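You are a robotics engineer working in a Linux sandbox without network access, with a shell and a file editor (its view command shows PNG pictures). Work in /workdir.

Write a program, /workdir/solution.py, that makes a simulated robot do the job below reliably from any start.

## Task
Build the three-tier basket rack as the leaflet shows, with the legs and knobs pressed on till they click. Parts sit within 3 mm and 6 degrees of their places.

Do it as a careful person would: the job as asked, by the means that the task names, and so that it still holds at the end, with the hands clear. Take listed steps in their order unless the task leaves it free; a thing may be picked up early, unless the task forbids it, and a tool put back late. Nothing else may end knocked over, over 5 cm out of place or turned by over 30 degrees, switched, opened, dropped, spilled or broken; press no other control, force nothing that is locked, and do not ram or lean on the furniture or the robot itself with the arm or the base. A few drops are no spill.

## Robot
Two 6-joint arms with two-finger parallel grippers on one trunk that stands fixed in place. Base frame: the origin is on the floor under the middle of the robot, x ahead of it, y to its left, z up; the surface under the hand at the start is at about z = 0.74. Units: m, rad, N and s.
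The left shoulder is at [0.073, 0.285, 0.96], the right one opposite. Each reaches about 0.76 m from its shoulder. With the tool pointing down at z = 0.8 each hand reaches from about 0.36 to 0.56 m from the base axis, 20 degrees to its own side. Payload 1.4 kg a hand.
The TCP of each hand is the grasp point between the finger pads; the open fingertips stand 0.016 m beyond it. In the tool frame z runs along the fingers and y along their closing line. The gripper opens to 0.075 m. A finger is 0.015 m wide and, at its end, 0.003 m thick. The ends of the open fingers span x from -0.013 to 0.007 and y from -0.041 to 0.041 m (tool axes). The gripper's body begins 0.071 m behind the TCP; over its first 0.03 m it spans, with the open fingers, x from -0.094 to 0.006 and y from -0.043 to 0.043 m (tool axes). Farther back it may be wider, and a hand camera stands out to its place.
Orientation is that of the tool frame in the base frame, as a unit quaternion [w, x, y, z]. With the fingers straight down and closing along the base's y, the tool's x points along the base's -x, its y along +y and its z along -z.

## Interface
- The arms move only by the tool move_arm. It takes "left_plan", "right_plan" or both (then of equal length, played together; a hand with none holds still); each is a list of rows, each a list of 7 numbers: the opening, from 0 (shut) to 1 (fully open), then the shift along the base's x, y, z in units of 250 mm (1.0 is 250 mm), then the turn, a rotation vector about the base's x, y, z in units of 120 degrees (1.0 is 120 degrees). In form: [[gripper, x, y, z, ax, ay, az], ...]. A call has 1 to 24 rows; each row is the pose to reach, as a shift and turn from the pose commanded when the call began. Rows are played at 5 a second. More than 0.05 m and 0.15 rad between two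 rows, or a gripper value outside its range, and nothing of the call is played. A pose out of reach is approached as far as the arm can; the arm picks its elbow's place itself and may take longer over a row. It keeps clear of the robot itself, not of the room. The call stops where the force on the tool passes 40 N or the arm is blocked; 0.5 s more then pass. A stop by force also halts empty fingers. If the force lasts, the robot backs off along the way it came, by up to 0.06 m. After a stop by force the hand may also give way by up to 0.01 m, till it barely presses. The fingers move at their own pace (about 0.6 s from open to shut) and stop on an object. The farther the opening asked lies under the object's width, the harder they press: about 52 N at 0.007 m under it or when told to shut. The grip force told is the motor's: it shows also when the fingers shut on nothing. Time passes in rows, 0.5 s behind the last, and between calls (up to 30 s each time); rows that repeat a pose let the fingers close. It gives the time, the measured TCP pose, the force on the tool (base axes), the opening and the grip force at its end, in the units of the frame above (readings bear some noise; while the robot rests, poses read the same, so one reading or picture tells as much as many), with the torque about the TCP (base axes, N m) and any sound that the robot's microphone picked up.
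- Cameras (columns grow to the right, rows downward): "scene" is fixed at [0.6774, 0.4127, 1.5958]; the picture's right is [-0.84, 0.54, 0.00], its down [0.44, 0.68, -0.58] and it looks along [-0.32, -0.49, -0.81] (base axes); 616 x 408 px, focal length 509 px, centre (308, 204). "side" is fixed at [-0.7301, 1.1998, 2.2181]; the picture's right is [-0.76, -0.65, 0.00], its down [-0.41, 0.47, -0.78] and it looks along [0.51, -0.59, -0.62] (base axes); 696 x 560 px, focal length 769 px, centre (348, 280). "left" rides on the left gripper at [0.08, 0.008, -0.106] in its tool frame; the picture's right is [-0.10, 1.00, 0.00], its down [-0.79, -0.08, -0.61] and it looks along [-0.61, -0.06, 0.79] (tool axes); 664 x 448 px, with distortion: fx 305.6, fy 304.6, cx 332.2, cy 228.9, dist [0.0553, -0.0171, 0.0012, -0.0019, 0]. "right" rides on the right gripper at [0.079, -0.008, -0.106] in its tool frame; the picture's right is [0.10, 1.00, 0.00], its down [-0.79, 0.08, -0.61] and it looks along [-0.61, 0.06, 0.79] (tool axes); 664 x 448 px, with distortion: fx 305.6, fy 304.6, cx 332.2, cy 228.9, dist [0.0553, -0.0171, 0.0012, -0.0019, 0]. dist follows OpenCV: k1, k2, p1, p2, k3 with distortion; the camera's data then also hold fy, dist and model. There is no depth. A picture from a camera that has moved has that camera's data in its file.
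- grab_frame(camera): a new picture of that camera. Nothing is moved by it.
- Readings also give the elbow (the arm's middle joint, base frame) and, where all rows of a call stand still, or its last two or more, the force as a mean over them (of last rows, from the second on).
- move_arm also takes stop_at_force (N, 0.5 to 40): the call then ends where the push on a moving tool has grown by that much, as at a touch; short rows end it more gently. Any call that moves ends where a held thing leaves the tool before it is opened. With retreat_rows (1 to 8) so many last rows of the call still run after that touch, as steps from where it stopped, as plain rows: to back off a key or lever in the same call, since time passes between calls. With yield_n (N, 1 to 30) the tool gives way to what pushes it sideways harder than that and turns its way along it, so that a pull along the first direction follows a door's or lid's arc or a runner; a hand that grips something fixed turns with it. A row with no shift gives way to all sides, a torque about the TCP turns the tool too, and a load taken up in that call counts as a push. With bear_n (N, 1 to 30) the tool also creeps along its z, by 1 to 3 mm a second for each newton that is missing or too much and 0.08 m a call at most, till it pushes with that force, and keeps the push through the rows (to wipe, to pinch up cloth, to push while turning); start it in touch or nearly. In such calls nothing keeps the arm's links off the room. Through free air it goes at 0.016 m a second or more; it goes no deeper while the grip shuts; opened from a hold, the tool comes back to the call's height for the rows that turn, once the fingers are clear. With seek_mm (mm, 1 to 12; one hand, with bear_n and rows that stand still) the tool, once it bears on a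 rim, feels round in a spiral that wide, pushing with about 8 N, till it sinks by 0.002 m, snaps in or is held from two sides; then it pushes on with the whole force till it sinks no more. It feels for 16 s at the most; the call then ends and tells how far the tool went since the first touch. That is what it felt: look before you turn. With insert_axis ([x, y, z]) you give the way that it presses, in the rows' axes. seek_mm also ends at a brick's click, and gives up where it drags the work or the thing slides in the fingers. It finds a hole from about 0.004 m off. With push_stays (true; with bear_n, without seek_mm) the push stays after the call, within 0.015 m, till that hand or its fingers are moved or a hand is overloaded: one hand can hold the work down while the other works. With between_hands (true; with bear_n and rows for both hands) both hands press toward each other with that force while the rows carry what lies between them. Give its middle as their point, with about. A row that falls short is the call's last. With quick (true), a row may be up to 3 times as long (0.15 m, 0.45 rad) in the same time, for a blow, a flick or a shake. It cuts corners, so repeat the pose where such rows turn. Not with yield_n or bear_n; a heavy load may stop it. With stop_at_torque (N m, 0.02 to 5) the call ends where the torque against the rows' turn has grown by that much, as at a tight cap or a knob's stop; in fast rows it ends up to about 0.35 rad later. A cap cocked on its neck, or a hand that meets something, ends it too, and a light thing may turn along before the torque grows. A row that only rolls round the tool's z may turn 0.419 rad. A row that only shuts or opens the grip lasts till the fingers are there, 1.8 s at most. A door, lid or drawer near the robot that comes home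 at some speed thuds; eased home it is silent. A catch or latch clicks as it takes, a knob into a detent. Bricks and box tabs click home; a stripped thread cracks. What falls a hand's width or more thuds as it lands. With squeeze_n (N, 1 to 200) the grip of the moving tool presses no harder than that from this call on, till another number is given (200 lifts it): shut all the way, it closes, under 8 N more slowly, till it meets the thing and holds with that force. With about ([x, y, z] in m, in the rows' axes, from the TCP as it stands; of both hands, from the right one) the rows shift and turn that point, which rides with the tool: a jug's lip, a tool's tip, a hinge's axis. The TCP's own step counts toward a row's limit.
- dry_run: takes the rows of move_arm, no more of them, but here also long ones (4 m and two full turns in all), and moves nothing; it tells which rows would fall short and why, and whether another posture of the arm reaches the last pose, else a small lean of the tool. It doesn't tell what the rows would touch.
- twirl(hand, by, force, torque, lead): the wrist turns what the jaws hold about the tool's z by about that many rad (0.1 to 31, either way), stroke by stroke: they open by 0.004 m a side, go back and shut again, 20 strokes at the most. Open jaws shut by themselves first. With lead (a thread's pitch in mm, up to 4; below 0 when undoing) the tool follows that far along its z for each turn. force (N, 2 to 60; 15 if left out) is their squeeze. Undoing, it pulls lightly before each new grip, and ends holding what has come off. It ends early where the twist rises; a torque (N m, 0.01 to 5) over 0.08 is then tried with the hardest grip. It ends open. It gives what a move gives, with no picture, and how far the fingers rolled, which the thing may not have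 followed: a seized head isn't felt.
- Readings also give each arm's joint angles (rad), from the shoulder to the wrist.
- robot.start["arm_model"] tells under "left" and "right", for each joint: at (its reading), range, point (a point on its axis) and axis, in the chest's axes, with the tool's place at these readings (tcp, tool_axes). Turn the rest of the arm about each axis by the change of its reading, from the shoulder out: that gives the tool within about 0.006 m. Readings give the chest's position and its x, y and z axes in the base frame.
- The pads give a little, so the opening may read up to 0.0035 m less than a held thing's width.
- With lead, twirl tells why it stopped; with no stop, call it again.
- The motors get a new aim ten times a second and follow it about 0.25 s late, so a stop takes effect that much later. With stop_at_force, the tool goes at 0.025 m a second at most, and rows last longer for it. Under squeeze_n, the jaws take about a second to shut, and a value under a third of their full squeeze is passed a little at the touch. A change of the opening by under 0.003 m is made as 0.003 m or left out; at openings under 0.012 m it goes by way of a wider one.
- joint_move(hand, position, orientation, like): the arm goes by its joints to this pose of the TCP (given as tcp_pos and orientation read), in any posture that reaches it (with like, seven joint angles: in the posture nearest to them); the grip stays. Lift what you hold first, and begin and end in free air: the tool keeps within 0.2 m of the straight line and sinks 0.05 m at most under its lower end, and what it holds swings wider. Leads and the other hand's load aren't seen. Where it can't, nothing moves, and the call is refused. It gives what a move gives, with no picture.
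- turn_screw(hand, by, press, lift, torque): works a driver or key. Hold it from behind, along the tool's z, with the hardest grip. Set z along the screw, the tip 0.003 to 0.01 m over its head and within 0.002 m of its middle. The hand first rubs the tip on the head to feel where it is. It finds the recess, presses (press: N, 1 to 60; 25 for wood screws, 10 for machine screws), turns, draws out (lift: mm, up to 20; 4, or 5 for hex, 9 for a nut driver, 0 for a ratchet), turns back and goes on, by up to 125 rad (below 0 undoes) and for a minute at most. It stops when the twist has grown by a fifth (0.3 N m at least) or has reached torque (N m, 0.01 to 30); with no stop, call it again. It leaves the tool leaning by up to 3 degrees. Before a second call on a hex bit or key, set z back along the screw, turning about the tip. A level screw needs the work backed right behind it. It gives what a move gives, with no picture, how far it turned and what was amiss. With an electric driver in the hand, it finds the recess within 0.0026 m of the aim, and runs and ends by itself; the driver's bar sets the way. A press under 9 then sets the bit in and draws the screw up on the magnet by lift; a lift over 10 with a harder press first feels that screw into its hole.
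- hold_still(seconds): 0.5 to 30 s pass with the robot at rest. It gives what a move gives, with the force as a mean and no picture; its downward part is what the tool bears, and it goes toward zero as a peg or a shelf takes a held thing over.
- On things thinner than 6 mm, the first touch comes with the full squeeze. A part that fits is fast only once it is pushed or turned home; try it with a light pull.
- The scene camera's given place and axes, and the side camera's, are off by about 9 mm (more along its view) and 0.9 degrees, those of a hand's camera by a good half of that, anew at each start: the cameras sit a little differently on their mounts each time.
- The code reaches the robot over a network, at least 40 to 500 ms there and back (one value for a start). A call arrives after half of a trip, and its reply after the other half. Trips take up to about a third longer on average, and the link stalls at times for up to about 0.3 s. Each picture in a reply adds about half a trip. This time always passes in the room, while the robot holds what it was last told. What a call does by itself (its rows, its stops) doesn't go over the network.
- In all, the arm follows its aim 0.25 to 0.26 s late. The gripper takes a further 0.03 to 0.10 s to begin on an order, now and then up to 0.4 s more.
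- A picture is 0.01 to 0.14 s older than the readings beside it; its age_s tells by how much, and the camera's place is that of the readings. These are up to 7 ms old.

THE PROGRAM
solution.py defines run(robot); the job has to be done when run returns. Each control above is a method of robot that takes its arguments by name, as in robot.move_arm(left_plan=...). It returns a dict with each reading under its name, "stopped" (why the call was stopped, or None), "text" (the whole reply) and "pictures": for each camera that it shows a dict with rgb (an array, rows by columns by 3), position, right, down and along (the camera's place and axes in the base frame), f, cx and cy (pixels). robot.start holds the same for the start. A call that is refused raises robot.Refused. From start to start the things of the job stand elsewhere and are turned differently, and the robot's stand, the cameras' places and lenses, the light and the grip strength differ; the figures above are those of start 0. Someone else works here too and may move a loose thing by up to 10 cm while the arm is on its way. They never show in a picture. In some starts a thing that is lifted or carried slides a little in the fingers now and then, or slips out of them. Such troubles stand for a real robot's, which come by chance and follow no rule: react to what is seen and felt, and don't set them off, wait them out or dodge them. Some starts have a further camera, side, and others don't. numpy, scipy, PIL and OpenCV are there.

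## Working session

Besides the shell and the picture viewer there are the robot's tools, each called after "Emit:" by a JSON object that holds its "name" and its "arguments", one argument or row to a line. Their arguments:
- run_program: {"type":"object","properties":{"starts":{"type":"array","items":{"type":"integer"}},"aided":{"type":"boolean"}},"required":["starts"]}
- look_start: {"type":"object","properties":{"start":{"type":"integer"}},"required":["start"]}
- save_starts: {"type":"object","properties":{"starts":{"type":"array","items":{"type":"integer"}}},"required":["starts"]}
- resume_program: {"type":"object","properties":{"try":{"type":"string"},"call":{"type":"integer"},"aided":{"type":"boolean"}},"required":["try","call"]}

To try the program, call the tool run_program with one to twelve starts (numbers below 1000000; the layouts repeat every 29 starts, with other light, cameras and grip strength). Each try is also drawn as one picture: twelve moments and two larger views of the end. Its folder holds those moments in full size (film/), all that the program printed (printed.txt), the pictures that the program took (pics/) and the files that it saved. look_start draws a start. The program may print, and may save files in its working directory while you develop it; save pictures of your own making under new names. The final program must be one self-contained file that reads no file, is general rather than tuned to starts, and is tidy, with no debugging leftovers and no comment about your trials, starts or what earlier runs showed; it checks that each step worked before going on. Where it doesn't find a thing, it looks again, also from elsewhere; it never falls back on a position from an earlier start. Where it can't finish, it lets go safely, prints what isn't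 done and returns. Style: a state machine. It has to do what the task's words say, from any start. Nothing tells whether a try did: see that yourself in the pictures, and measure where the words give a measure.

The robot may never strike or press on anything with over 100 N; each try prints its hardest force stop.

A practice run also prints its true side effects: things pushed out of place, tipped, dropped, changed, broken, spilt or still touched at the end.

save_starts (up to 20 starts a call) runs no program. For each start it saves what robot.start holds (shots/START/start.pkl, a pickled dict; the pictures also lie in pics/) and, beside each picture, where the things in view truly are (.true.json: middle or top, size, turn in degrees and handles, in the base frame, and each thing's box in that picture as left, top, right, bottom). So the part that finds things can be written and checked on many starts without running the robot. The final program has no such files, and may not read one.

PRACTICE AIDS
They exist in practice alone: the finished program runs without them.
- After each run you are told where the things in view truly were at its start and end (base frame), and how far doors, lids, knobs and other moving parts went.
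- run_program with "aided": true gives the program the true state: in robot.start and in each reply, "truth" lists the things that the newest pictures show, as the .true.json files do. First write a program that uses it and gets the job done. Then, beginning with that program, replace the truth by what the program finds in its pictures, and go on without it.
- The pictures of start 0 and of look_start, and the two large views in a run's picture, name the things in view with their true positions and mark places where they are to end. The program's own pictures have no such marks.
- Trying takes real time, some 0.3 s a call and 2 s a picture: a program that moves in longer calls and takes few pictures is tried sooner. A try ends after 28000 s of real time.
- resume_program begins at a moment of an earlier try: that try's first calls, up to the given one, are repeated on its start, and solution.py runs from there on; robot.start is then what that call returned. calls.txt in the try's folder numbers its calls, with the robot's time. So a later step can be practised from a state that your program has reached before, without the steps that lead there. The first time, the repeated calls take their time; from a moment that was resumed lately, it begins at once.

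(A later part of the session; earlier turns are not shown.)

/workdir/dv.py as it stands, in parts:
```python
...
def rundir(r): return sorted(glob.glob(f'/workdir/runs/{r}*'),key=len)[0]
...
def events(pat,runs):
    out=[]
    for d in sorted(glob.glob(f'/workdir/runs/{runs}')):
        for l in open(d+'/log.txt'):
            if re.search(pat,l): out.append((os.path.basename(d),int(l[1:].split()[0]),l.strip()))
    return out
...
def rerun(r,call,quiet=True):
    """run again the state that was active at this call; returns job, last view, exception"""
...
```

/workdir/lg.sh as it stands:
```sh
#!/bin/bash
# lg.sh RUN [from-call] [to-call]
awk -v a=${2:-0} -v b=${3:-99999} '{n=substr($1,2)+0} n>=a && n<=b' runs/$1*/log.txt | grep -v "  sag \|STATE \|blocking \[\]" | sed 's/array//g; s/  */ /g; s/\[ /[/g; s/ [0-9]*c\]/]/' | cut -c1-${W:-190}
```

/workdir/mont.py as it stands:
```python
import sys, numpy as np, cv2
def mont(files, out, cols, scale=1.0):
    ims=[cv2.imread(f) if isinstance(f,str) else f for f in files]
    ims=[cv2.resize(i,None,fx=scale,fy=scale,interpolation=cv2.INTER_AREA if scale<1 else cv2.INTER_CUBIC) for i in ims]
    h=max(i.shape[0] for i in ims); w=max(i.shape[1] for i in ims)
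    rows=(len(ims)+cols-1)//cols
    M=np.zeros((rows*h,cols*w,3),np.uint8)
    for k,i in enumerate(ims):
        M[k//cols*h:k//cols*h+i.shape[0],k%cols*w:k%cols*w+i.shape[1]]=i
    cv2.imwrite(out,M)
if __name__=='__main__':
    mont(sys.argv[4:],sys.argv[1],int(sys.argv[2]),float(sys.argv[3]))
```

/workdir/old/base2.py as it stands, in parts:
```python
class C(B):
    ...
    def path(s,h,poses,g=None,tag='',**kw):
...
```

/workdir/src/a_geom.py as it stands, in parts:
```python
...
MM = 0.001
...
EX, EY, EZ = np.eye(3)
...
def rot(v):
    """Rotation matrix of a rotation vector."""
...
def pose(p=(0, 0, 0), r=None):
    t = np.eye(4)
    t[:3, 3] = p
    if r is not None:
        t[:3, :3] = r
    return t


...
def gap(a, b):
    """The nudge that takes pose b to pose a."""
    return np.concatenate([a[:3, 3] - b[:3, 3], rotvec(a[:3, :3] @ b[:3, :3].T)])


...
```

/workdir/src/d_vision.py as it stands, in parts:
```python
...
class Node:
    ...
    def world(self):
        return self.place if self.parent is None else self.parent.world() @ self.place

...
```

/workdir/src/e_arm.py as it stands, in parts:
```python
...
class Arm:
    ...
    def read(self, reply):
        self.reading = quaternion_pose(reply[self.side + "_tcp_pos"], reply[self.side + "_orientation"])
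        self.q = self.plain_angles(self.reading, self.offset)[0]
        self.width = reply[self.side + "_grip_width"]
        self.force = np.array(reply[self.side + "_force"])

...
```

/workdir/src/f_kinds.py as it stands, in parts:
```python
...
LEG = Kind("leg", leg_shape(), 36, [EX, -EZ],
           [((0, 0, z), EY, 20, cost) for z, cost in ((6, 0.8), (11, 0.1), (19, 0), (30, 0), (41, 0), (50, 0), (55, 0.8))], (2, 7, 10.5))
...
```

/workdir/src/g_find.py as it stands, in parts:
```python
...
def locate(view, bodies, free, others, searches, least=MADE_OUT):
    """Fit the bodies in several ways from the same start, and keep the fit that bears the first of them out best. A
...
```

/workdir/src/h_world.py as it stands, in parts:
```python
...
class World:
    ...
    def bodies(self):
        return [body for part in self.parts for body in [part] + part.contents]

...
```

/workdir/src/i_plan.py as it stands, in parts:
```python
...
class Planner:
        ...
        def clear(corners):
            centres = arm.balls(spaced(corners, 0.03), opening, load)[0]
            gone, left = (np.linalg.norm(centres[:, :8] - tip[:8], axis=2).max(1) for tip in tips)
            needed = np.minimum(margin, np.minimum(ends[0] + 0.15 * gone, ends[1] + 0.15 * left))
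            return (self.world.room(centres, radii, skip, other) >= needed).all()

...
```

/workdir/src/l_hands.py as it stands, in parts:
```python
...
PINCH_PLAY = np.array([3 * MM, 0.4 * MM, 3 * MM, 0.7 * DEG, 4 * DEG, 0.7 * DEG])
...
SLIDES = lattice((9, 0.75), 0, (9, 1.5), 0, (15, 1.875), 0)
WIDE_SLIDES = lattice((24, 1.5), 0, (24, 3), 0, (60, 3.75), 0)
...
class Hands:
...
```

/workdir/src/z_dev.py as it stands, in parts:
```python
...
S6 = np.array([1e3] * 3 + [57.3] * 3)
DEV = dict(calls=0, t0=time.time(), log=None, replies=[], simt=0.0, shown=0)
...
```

```bash
cd /workdir; cat src/z_dev.py; cat sim.py; cat ed.py
```

```text
# ---------------------------------------------------------------- DEV
import pickle, gzip, os, time, sys, traceback, glob
np.set_printoptions(precision=2, suppress=True, linewidth=170)
S6 = np.array([1e3] * 3 + [57.3] * 3)
DEV = dict(calls=0, t0=time.time(), log=None, replies=[], simt=0.0, shown=0)


def log(*a):
    line = f"[{DEV['calls']} {DEV['simt']:.0f}s {time.process_time():.0f}c] " + " ".join(str(x) for x in a)
    if DEV["log"]:
        DEV["log"].write(line + "\n"); DEV["log"].flush()
    else:
        print(line)


def describe(plan):
    def one(s):
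        return f"{s.arm.side[0]} c{s.cost:.1f} at{s.tool[:3,3]*1e3//1} tilt{angle_between(-EZ,s.tool[:3,2])/DEG:.0f}"
    g = plan.take.grasp
    if not plan.put:
        t = plan.take
        return log("PLAN RAKE", t.at.kind.name, t.at.middle()[:2] * 1e3 // 1, one(t), f"roll{t.q[5]/DEG:.0f} pull{np.linalg.norm(t.tools[2]-t.tools[1])*1e3:.0f} beyond{np.linalg.norm((apply(t.tool,EZ*.014)-t.at.middle())[:2])*1e3:.0f}")
    log("PLAN", plan.take.at.colour, plan.take.at.kind.name, one(plan.take), "->", "pass " + one(plan.give) + " " + one(plan.receive) + " ->" if plan.give else "",
        "SEAT" if plan.put.at.parent else "spot", one(plan.put), "grasp", g.tool[:3, 3] * 1e3 // 1, g.tool[:3, 2])


def drawn(v, bodies, s=1.5, others=()):
    im = cv2.resize(v.rgb[..., ::-1].astype(np.uint8), None, fx=s, fy=s, interpolation=cv2.INTER_CUBIC)
    for b in bodies:
        P, u, n, o = v.outline(b, list(bodies) + list(others))
        for p, k in zip(u, o):
            cv2.circle(im, (int(((p[0] + .5) * s - .5) * 16), int(((p[1] + .5) * s - .5) * 16)), 11, (255, 0, 255) if k else (255, 255, 0), -1, cv2.LINE_AA, 4)
    return im


def show(view, bodies, others=()):
    if DEV.get("dir"):
        DEV["shown"] += 1
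        cv2.imwrite(f"{DEV['dir']}/v{DEV['calls']:04d}_{DEV['shown']}.jpg", drawn(view, bodies, 1.5, others))


def constants():
    out = {"TRUNK": TRUNK, "PALM": PALM}
    for k in (BASKET, DIVIDER, LEG, KNOB, CUP, HOLDER):
        out["K" + k.name] = k; out["S" + k.name] = k.shape
    return out


class Saver(pickle.Pickler):
    def persistent_id(self, obj):
        if isinstance(obj, Recorder): return "robot"
        if isinstance(obj, type) and obj.__module__ == Node.__module__: return "T" + obj.__name__
        if isinstance(obj, Grasp):
            for k in (BASKET, DIVIDER, LEG, KNOB, CUP):
                if any(obj is g for g in k.grasps): return ("G", k.name, obj.tool.tobytes(), obj.width)
        if isinstance(obj, (Kind, Shape)):
            return next(n for n, c in constants().items() if c is obj)
        return None


class Loader(pickle.Unpickler):
    def persistent_load(self, pid):
        if pid == "robot": return self.robot
        if isinstance(pid, tuple):
            tool = np.frombuffer(pid[2]).reshape(4, 4).copy()
            return next((g for g in constants()["K" + pid[1]].grasps if np.allclose(g.tool, tool, atol=1e-6)), Grasp(tool, pid[3], 0))
        if pid[0] == "T" and pid != "TRUNK": return globals()[pid[1:]]
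        return constants()[pid]


def checkpoint(job, state):
    log("STATE", state.__name__)
    if DEV.get("dir"):
        field, job.world.field = job.world.field, None
        pairs, job.mover.planner.pairs = job.mover.planner.pairs, {}
        with gzip.open(f"{DEV['dir']}/s{DEV['calls']:04d}_{state.__name__}.pk", "wb", 1) as f:
            Saver(f).dump((job, state.__name__, RANDOM.bit_generator.state, DEV["calls"]))
        job.world.field, job.mover.planner.pairs = field, pairs


def restore(path, robot):
    loader = Loader(gzip.open(path)); loader.robot = robot
    job, name, RANDOM.bit_generator.state, DEV["calls"] = loader.load()
    for k, v in dict(stuck=[], reserved=[], costs={}, waiting=[]).items(): job.foreman.__dict__.setdefault(k, v)
    for p in job.world.bodies(): p.__dict__.setdefault('moves', 0)
    return job, getattr(job, name)


class Recorder:
    def __init__(self, robot):
        self.robot, self.start = robot, robot.start
        self.Refused = getattr(robot, "Refused", Exception)

    def __getattr__(self, name):
        def call(**kw):
            DEV["calls"] += 1
            reply = getattr(self.robot, name)(**kw)
            DEV["simt"] = reply.get("time", DEV["simt"])
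            if DEV.get("dir"):
                with open(f"{DEV['dir']}/replies.pk", "ab") as f:
                    light = dict(reply, pictures={c: dict(p, rgb=cv2.imencode(".png", p["rgb"], [cv2.IMWRITE_PNG_COMPRESSION, 1])[1]) for c, p in (reply.get("pictures") or {}).items()})
                    pickle.dump((DEV["calls"], name, kw, light), f)
            if name != "grab_frame":
                odd = [l for l in reply["text"].split("\n") if l.strip() and not l.startswith(("left_", "right_", "time", "chest", "left joints", "right joints", "stops so far"))]
                if odd: log("  TEXT", " | ".join(odd)[:400])
            return reply
        return call


def run(robot):
    os.makedirs("dev", exist_ok=True)
    DEV["dir"] = "dev"; DEV["log"] = open("log.txt", "w")
    rec = Recorder(robot)
    pickle.dump(robot.start, open("dev/start.pk", "wb"))
    global print
    say = print
    print = lambda *a: (log("PRINT", *a), say(*a))
    try:
        if RESUME:
            job, state = restore(RESUME, rec)
            state = getattr(job, RESUME_STATE) if RESUME_STATE else state
        else:
            job = Job(rec); state = job.survey
        job.run(state)
    except SystemExit:
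        pass
    except Exception:
        log(traceback.format_exc()); say(traceback.format_exc()[-600:])
    say("calls", DEV["calls"], "sim", DEV["simt"], "cpu", round(time.process_time()), "real", round(time.time() - DEV["t0"]))
exec(open('sv.py').read())
import io
SR=np.random.default_rng(0)
def draw(self,arm,path,opening,shake):
    arm.q=np.array(path[-1]); arm.aim=arm.q-arm.sag
    if opening is not None and not arm.held: arm.opening=arm.width=min(opening,OPEN)
    arm.update(); ST['len']+=length_of(path)
Rig.draw=draw
def grip(self,arm,opening): arm.opening=arm.width=opening
Rig.grip=grip
def push(self,arm,q,point,force,shake=0): self.clicks+=np.linalg.norm(force)>10
Rig.push=push
Rig.look=lambda self,arm:None
_close=Hands.close
def close(self,arm,part,grasp,place):
    self.rig.grip=lambda a,o: setattr(a,'width',grasp.width); _close(self,arm,part,grasp,place); del self.rig.grip
Hands.close=close
Hands.find_held=lambda s,v,a:True
Hands.sight=lambda s,a,seat=None,held=True:None
Hands.peek=lambda s,a,seat:None
Hands.check=lambda s,a,p,seat:True
Hands.look_across=lambda s,a,seat:None
def focus(s,a,p,l=0):
    if p.parent is None and not p.built and not hasattr(p,'jolted'):
        m=p.middle(); p.jolted=True; p.place=pose(m+[*SR.normal(0,2.5*MM,2),0])@flat_pose(0,0,0,SR.normal(0,2*DEG))@pose(-m)@p.place
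Scout.focus=focus
def search(s):
    for p in s.world.parts: p.credits=1
Scout.search=search
Scout.observe=lambda s,v,f=None:None
class OK: edges=score=shown=1
locate=lambda *a:OK
_rake=Hands.rake
def rake(self,stroke):
    part=stroke.at; _rake(self,stroke)
    d=(stroke.tools[2]-stroke.tools[1])[:3,3]*SR.uniform(0.5,0.9)
    m=part.middle(); part.place=pose(m+d)@flat_pose(0,0,0,SR.normal(0,0.2))@pose(-m)@part.place; part.credits=1; self.world.parts.append(part)
Hands.rake=rake
ST={}
def perturb(job,n):
    W=job.world
    for _ in range(n):
        p=job.foreman.loose_parts()[SR.integers(len(job.foreman.loose_parts()))]; old=p.place
        for _ in range(100):
            a=SR.uniform(0,6.28); m=apply(old,p.shape.middle); p.place=pose(m+SR.uniform(.03,.1)*np.array([math.cos(a),math.sin(a),0]))@flat_pose(0,0,0,SR.normal(0,0.5))@pose(-m)@old
            pts=apply(p.place,floor_points(p.kind))
            if W.bare(pts).all() and pts[:,0].min()>W.near and min(np.linalg.norm((p.middle()-a.foot)[:2]) for a in W.arms)<.69 and all(cdist(pts[:,:2],apply(o.world(),floor_points(o.kind))[:,:2]).min()>.014 for o in W.parts if o is not p): break
        else: p.place=old
def simulate(S,seed=0,verbose=False):
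    global SR,print
    job=true_world(S); job.scout.searches=0; job.mated=False; job.trouble=None; SR=np.random.default_rng(seed+S); job.looks=0; job.troubles=job.detours=0
    if seed: perturb(job,4)
    RANDOM.bit_generator.state=np.random.default_rng(seed).bit_generator.state
    ST.update(len=0); out=io.StringIO(); DEV['log']=out; t0=time.process_time()
    say=print; print=lambda *a: log('PRINT',*a)
    import signal
    def late(*a): raise TimeoutError
    signal.signal(signal.SIGALRM,late); signal.alarm(int(os.environ.get('CAP',270)))
    try: job.run(job.decide)
    except Exception: log('CRASH',traceback.format_exc())
    signal.alarm(0); print=say; L=out.getvalue().split('\n'); open(f'tmp/sim_{S}_{seed}.txt','w').write(out.getvalue())
    P=[l for l in L if ' PLAN ' in l]; pr=[l.split('PRINT ')[1] for l in L if 'PRINT' in l]
    mx=max([float(x[1:]) for l in P if 'SEAT' in l for x in l.split('SEAT')[1].split()[1:2]]+[0])
    print(S,seed,'site',job.foreman.site.place[:2,3],'aside',sum(' spot ' in l for l in P)-1,'rake',sum('RAKE' in l for l in P),'pass',sum('pass' in l for l in P),'maxput',mx,f'cpu {time.process_time()-t0:.0f}','CRASH'*('CRASH' in out.getvalue()),[p[:60] for p in dict.fromkeys(pr) if p!='The rack is built.'],flush=True)
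    return job
if __name__=='__main__':
    for S in eval(sys.argv[1]): simulate(S,int(sys.argv[2]) if len(sys.argv)>2 else 0)
def sub(f,a,b,n=1):
    f='/workdir/src/'+f if not f.startswith('/') else f
    import glob
    f=glob.glob(f+'*')[0] if not f.endswith('.py') else f
    s=open(f).read(); assert a in s,(f,a); assert n==0 or s.count(a)==1,(f,a,s.count(a)); open(f,'w').write(s.replace(a,b))
def between(f,a,b,new):
    import glob
    f=glob.glob('/workdir/src/'+f+'*')[0]
    s=open(f).read(); assert s.count(a)==1,(f,a,s.count(a)); i=s.index(a); j=s.index(b,i+1) if b else len(s); open(f,'w').write(s[:i]+new+s[j:])
```

```bash
cd /workdir; cat > t40.py <<'E'
exec(open('dv.py').read())
FLIP=pose((0,0,66*MM),rot(EY*math.pi))
out=[]
_fh=Hands.find_held
def fh(self,view,arm):
    part=arm.held
    if part.kind is LEG:
        p0,q0=arm.pinch.place,part.place
        a=locate(view,[part],{arm.pinch:PINCH_PLAY},self.world.bodies(),(SLIDES,WIDE_SLIDES),0); arm.pinch.place=p0
        part.place=q0@FLIP
        b=locate(view,[part],{arm.pinch:PINCH_PLAY},self.world.bodies(),(SLIDES,WIDE_SLIDES),0); g=gap(arm.pinch.place,p0)*S6; arm.pinch.place=p0; part.place=q0
        out.append(f"{DEV['calls']} as is e{a.edges:.2f} s{a.score:.2f} sh{a.shown:.2f} | flipped e{b.edges:.2f} s{b.score:.2f} sh{b.shown:.2f} {g[[0,2,4]].round(0)}")
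        raise SystemExit
    return _fh(self,view,arm)
Hands.find_held=fh
for pat in sys.argv[1:]:
    seen=set()
    for r,c,l in events('held leg',pat):
        e=float(l.split('edges')[1].split()[0])
        fs=[int(os.path.basename(f)[1:5]) for f in glob.glob(rundir(r)+'/dev/s[0-9]*.pk')]
        k=(r,max(f for f in fs if f<c))
        if k in seen: continue
        seen.add(k)
        if e<0.85:
            out.clear(); rerun(r,c); print(r,out,flush=True)
E
timeout 550 python3 t40.py '029*'
```

```text
029_start101 ['50 as is e0.74 s0.79 sh0.73 | flipped e0.64 s0.64 sh0.74 [5. 1. 1.]']
029_start101 ['64 as is e0.83 s0.64 sh0.53 | flipped e0.61 s0.42 sh0.51 [-6.  0.  1.]']
029_start101 ['78 as is e0.65 s0.73 sh0.67 | flipped e0.48 s0.47 sh0.68 [ 9.  1. -0.]']
029_start101 ['106 as is e0.79 s0.69 sh0.50 | flipped e0.64 s0.43 sh0.45 [-5. -5.  5.]']
029_start101 ['156 as is e0.69 s0.59 sh0.54 | flipped e0.46 s0.27 sh0.88 [ 6. -7. 21.]']
029_start101 ['388 as is e0.73 s0.77 sh0.75 | flipped e0.47 s0.33 sh0.72 [ -5.  -7. -17.]']
029_start101 ['426 as is e0.81 s0.81 sh0.74 | flipped e0.48 s0.55 sh0.73 [-6. -2.  6.]']
029_start103 ['34 as is e0.79 s0.87 sh0.60 | flipped e0.47 s0.59 sh0.56 [-1. -0.  4.]']
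029_start103 ['212 as is e0.84 s0.74 sh0.78 | flipped e0.48 s0.57 sh0.74 [  8.   2. -15.]']
029_start103 ['233 as is e0.82 s0.41 sh0.48 | flipped e0.56 s0.39 sh0.59 [8. 2. 5.]']
029_start103 ['311 as is e0.80 s0.82 sh0.74 | flipped e0.51 s0.31 sh0.76 [ -9.   7. -16.]']
029_start103 ['322 as is e0.68 s0.28 sh0.63 | flipped e0.45 s0.20 sh0.55 [-9. -1.  7.]']
029_start103 ['353 as is e0.78 s0.60 sh0.69 | flipped e0.50 s0.46 sh0.63 [-6.  5.  4.]']
029_start103 ['356 as is e0.74 s0.60 sh0.69 | flipped e0.44 s0.35 sh0.64 [-8. -3. 14.]']
029_start103 ['387 as is e0.79 s0.64 sh0.61 | flipped e0.48 s0.48 sh0.59 [3. 0. 2.]']
029_start103 ['427 as is e0.77 s0.53 sh0.67 | flipped e0.62 s0.45 sh0.63 [-10.   2.  15.]']
029_start104 ['68 as is e0.63 s0.54 sh0.61 | flipped e0.44 s0.46 sh0.50 [-3. -2. 10.]']
029_start104 ['183 as is e0.81 s0.45 sh0.78 | flipped e0.67 s0.37 sh0.77 [ 6.  5. -0.]']
029_start104 ['442 as is e0.79 s0.57 sh0.62 | flipped e0.67 s0.33 sh0.57 [-5. -2. 12.]']
029_start105 ['66 as is e0.65 s0.51 sh0.61 | flipped e0.89 s0.39 sh0.90 [-9.  2. 16.]']
029_start105 ['68 as is e0.74 s0.68 sh0.63 | flipped e0.71 s0.67 sh0.61 [-7.  4.  1.]']
029_start105 ['118 as is e0.82 s0.75 sh0.56 | flipped e0.60 s0.65 sh0.55 [-1. -0.  2.]']
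029_start105 ['372 as is e0.81 s0.36 sh0.68 | flipped e0.59 s0.28 sh0.68 [2. 9. 2.]']
029_start105 ['390 as is e0.81 s0.61 sh0.54 | flipped e0.42 s0.44 sh0.50 [-0. -0.  3.]']
029_start105 ['399 as is e0.80 s0.31 sh0.70 | flipped e0.64 s0.29 sh0.73 [4. 6. 3.]']
029_start105 ['449 as is e0.84 s0.82 sh0.65 | flipped e0.38 s0.46 sh0.68 [ 1. -1.  5.]']
029_start106 ['49 as is e0.78 s0.55 sh0.47 | flipped e0.49 s0.31 sh0.89 [-2.  3. 14.]']
029_start106 ['115 as is e0.84 s0.49 sh0.68 | flipped e0.67 s0.51 sh0.60 [ 1.  3. -7.]']
029_start106 ['138 as is e0.75 s0.48 sh0.61 | flipped e0.51 s0.38 sh0.62 [ 5.  2. -1.]']
029_start106 ['169 as is e0.82 s0.80 sh0.70 | flipped e0.61 s0.63 sh0.69 [-7.  2. -1.]']
029_start106 ['272 as is e0.71 s0.76 sh0.75 | flipped e0.52 s0.35 sh0.73 [ -6.  -4. -20.]']
029_start106 ['283 as is e0.83 s0.38 sh0.62 | flipped e0.64 s0.31 sh0.66 [-9. 25. 19.]']
029_start107 ['177 as is e0.68 s0.58 sh0.58 | flipped e0.66 s0.62 sh0.54 [-3.  0. -1.]']
029_start107 ['275 as is e0.84 s0.85 sh0.73 | flipped e0.75 s0.75 sh0.72 [-6.  0.  2.]']
029_start107 ['286 as is e0.81 s0.61 sh0.69 | flipped e0.66 s0.54 sh0.63 [ 3.  4. -2.]']
029_start107 ['306 as is e0.83 s0.80 sh0.73 | flipped e0.64 s0.67 sh0.72 [-6.  1.  0.]']
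029_start107 ['455 as is e0.68 s0.50 sh0.71 | flipped e0.79 s0.63 sh0.73 [ 5. 14. -8.]']
029_start107 ['474 as is e0.58 s0.64 sh0.53 | flipped e0.78 s0.76 sh0.52 [ 5. -4.  0.]']
029_start107 ['484 as is e0.68 s0.67 sh0.67 | flipped e0.94 s0.89 sh0.65 [4. 4. 5.]']
029_start107 ['502 as is e0.74 s0.70 sh0.68 | flipped e0.93 s0.92 sh0.66 [3. 5. 5.]']
029_start107 ['580 as is e0.49 s0.54 sh0.68 | flipped e0.87 s0.83 sh0.69 [ 4.  2. 21.]']
029_start107 ['599 as is e0.67 s0.74 sh0.70 | flipped e0.54 s0.55 sh0.72 [-4.  2.  4.]']
029_start107 ['610 as is e0.78 s0.60 sh0.71 | flipped e0.51 s0.44 sh0.60 [ 1. -2. -0.]']
029_start111 ['225 as is e0.72 s0.42 sh0.67 | flipped e0.55 s0.35 sh0.64 [-1.  9.  2.]']
029_start111 ['277 as is e0.69 s0.52 sh0.67 | flipped e0.77 s0.57 sh0.70 [ 2. 17. -9.]']
029_start111 ['298 as is e0.84 s0.67 sh0.52 | flipped e0.36 s0.51 sh0.52 [ 2. -0. -0.]']
029_start111 ['307 as is e0.80 s0.57 sh0.66 | flipped e0.75 s0.57 sh0.61 [ 3.  5. -0.]']
029_start111 ['396 as is e0.78 s0.82 sh0.73 | flipped e0.61 s0.69 sh0.71 [-7.  2.  0.]']
029_start111 ['407 as is e0.65 s0.33 sh0.66 | flipped e0.54 s0.35 sh0.65 [0. 8. 2.]']
029_start111 ['439 as is e0.73 s0.22 sh0.69 | flipped e0.60 s0.22 sh0.71 [3. 8. 3.]']
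029_start111 ['503 as is e0.79 s0.71 sh0.56 | flipped e0.88 s0.93 sh0.63 [-10.  14.  19.]']
029_start112 ['319 as is e0.70 s0.28 sh0.71 | flipped e0.74 s0.43 sh0.74 [-1. 14.  8.]']
029_start112 ['347 as is e0.77 s0.46 sh0.67 | flipped e0.52 s0.41 sh0.61 [ 2.  4. -1.]']
029_start112 ['366 as is e0.82 s0.78 sh0.73 | flipped e0.58 s0.56 sh0.73 [-5.  0.  3.]']
029_start112 ['401 as is e0.61 s0.37 sh0.52 | flipped e0.78 s0.47 sh0.70 [ 4.  3. 16.]']
029_start95 ['31 as is e0.80 s0.70 sh0.72 | flipped e0.64 s0.57 sh0.72 [-6. -0. -0.]']
029_start95 ['218 as is e0.84 s0.48 sh0.77 | flipped e0.72 s0.46 sh0.76 [ 7.  3. -3.]']
029_start95 ['343 as is e0.83 s0.63 sh0.56 | flipped e0.65 s0.38 sh0.72 [-4. 10. 54.]']
029_start95 ['352 as is e0.78 s0.50 sh0.71 | flipped e0.48 s0.31 sh0.65 [-10.   0.  15.]']
029_start95 ['369 as is e0.80 s0.80 sh0.73 | flipped e0.66 s0.67 sh0.72 [-6. -0.  0.]']
029_start95 ['395 as is e0.74 s0.78 sh0.73 | flipped e0.61 s0.65 sh0.73 [-6.  0.  1.]']
029_start98 ['37 as is e0.49 s0.54 sh0.62 | flipped e0.40 s0.44 sh0.62 [ 5.  1. -6.]']
029_start98 ['221 as is e0.75 s0.69 sh0.68 | flipped e0.60 s0.22 sh0.58 [-18.  -4.  23.]']
029_start98 ['242 as is e0.70 s0.46 sh0.52 | flipped e0.86 s0.49 sh0.54 [-5.  3.  0.]']
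029_start98 ['245 as is e0.64 s0.72 sh0.53 | flipped e0.85 s0.77 sh0.55 [ 5. -0. -1.]']
029_start98 ['299 as is e0.81 s0.75 sh0.73 | flipped e0.36 s0.24 sh0.73 [ -9.  -0. -17.]']
029_start98 ['429 as is e0.75 s0.35 sh0.69 | flipped e0.68 s0.41 sh0.69 [-2. 15.  7.]']
029_start98 ['486 as is e0.68 s0.81 sh0.51 | flipped e0.33 s0.55 sh0.72 [ -9.  24. -19.]']
029_start98 ['500 as is e0.77 s0.58 sh0.69 | flipped e0.65 s0.51 sh0.69 [ 8.  4. -2.]']
029_start99 ['233 as is e0.79 s0.75 sh0.76 | flipped e0.61 s0.63 sh0.76 [-6.  2. -0.]']
029_start99 ['244 as is e0.76 s0.45 sh0.70 | flipped e0.76 s0.51 sh0.75 [ 1. 20. -9.]']
029_start99 ['247 as is e0.78 s0.47 sh0.70 | flipped e0.73 s0.45 sh0.69 [2. 6. 0.]']
029_start99 ['385 as is e0.80 s0.63 sh0.75 | flipped e0.66 s0.58 sh0.75 [ 7.  3. -1.]']
```

```bash
cd /workdir; grep -h "focus leg" runs/02[89]*/log.txt | wc -l; grep "focus leg" runs/02[89]*/log.txt | grep -E "1[67][0-9]\.[0-9]* *\]" | cut -c1-170; W=150 ./lg.sh 029_start98 228 262 | grep -v "rack shown"
```

```text
411
runs/028_start70/log.txt:[232 604s 61c] focus leg shown 1.00 score 0.53 edges 0.73 [-23.12 -57.     0.    -0.    -0.   179.92] [-0.    0.   -1.81  0.1   0.07 -0.  ]
runs/028_start70/log.txt:[234 609s 63c] focus leg shown 1.00 score 0.47 edges 0.62 [  28.63   64.78    0.     -0.     -0.   -179.89] [ 0.    0.   -1.64  0.   -0.06 -0.  ]
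runs/028_start76/log.txt:[129 279s 39c] focus leg shown 0.64 score 0.01 edges 0.02 [ 96.18 -52.33  -0.    -0.     0.   168.13] [ 0.  0.  0.  0. -0.  0.]
runs/028_start81/log.txt:[284 652s 64c] focus leg shown 1.00 score 0.95 edges 0.90 [-34.5  -54.29  -0.    -0.    -0.   179.5 ] [-0.   -0.    2.65 -0.22  0.15  0.  ]
runs/029_start103/log.txt:[407 948s 137c] focus leg shown 1.00 score 1.00 edges 0.99 [ 10.91  64.67   0.     0.     0.   179.88] [ 0.    0.   -1.86 -0.01 -0.03 -0.  ]
runs/029_start105/log.txt:[43 113s 27c] focus leg shown 1.00 score 0.85 edges 0.75 [  12.61  -55.82    0.     -0.      0.   -179.73] [-0.   -0.   -0.3  -0.06  0.   -0.  ]
runs/029_start105/log.txt:[90 246s 54c] focus leg shown 1.00 score 0.52 edges 0.74 [ 60.52 -25.68   0.     0.    -0.   179.93] [ 0.    0.   -1.6  -0.12 -0.37 -0.  ]
runs/029_start106/log.txt:[96 246s 48c] focus leg shown 1.00 score 0.90 edges 0.89 [  25.02   48.08    0.     -0.     -0.   -179.85] [-0.   -0.   -2.21 -0.03  0.02 -0.  ]
runs/029_start107/log.txt:[394 1000s 163c] focus leg shown 1.00 score 0.96 edges 0.89 [ -27.56   52.91    0.      0.     -0.   -179.93] [-0.   -0.   -0.63  0.08  0.05 -0.
runs/029_start107/log.txt:[466 1169s 178c] focus leg shown 1.00 score 0.69 edges 0.75 [ -35.62  -46.32    0.     -0.     -0.   -179.91] [ 0.    0.   -2.06  0.29 -0.16 -0.
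runs/029_start111/log.txt:[166 403s 66c] focus leg shown 0.27 score 0.49 edges 0.65 [-43.99  18.61  -0.    -0.     0.   179.79] [-0.   -0.    0.19  0.    0.01  0.  ]
runs/029_start98/log.txt:[250 630s 91c] focus leg shown 1.00 score 0.85 edges 0.94 [   5.25   56.07    0.      0.      0.   -179.87] [ 0.    0.   -0.48 -0.07  0.    0.  ]
[228 578s] down 0.0 [0.44 0.2 1.43 -0.06 -0.25 -0. ] [0. 0.3 2. ]
[229 581s] nudged [-0.43 0.16 0.26 0.13 0.06 0. ] [0.8 -1.2 0.6]
[230 581s] seen [1.28 -0.04 0.39 0.16 0.1 0. ]
[231 584s] TEXT heard: snap
[231 584s] pressed 19 1 [0.49 -0.24 -0.91 0.16 0.1 0. ]
[233 587s] PLAN white leg r c0.8 at[532. -29. 759.] tilt18 -> pass r c0.3 at[363. 175. 873.] tilt70 l c0.5 at[377. 203. 894.] tilt35 -> SEAT l c0.4 at
[236 600s] focus leg shown 0.63 score 0.82 edges 0.82 [-4.45 -0.14 0. 0. -0. 0.2 ] [0. 0. -1.35 -0. 0.03 -0. ]
[236 600s] restance [-4.46 -0.1 0. 0. -0. 0.2 ]
[237 604s] at grasp [1.51 -0.26 2.02 0.09 -0.38 -0.1 ]
[238 606s] closed 18.4 20.0
[242 614s] held leg shown 0.52 score 0.46 edges 0.70 [-10.92 0.03 5.51 -0.01 0.14 0.02]
[242 614s] PRINT the leg has slid in the fingers
[242 614s] aside leg 9.148807506691346
[242 614s] PLAN white leg r c0.0 at[363. 175. 871.] tilt70 -> spot r c0.6 at[594. -113. 762.] tilt21 grasp [-13. -1. 3.] [0.95 -0. 0.32]
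[245 623s] held leg shown 0.53 score 0.72 edges 0.64 [-0.68 0.03 1.13 -0.01 -0.39 0.04]
[247 627s] laid [0.91 1.03 -1.02 0.32 -0.03 -0.04]
[250 630s] focus leg shown 1.00 score 0.85 edges 0.94 [5.25 56.07 0. 0. 0. -179.87] [0. 0. -0.48 -0.07 0. 0. ]
[250 630s] PLAN white leg r c1.0 at[535. -283. 760.] tilt27 -> SEAT r c1.2 at[481. -95. 825.] tilt63 grasp [-11. 0. 43.] [0.89 0. -0.45]
[252 636s] focus leg shown 1.00 score 0.99 edges 0.99 [-0.35 -0.63 0. 0. -0. -0.19] [0. 0. -0.07 0.02 -0.02 0. ]
[252 636s] restance [-0.2 -0.63 0. -0. 0. -0.19]
[253 640s] at grasp [1.37 1.17 0.62 0.05 -0.29 0.01]
[254 641s] closed 18.599999999999998 20.0
[258 650s] held leg shown 0.69 score 0.36 edges 0.94 [0.28 -0.02 2.71 0.03 -0.05 -0.04]
[260 654s] held leg shown 0.69 score 0.38 edges 0.95 [0.02 0.02 0.21 -0.05 -0.65 0.08]
[260 654s] aligned [0.42 1.74 -0.17 0.63 -0.8 -0. ]
[262 658s] held leg shown 0.70 score 0.33 edges 0.85 [0.29 0.02 0.32 -0.04 -1.43 0.04]
[262 658s] aligned [-0.35 0.83 -1.74 0.79 -1.45 -0. ]
```

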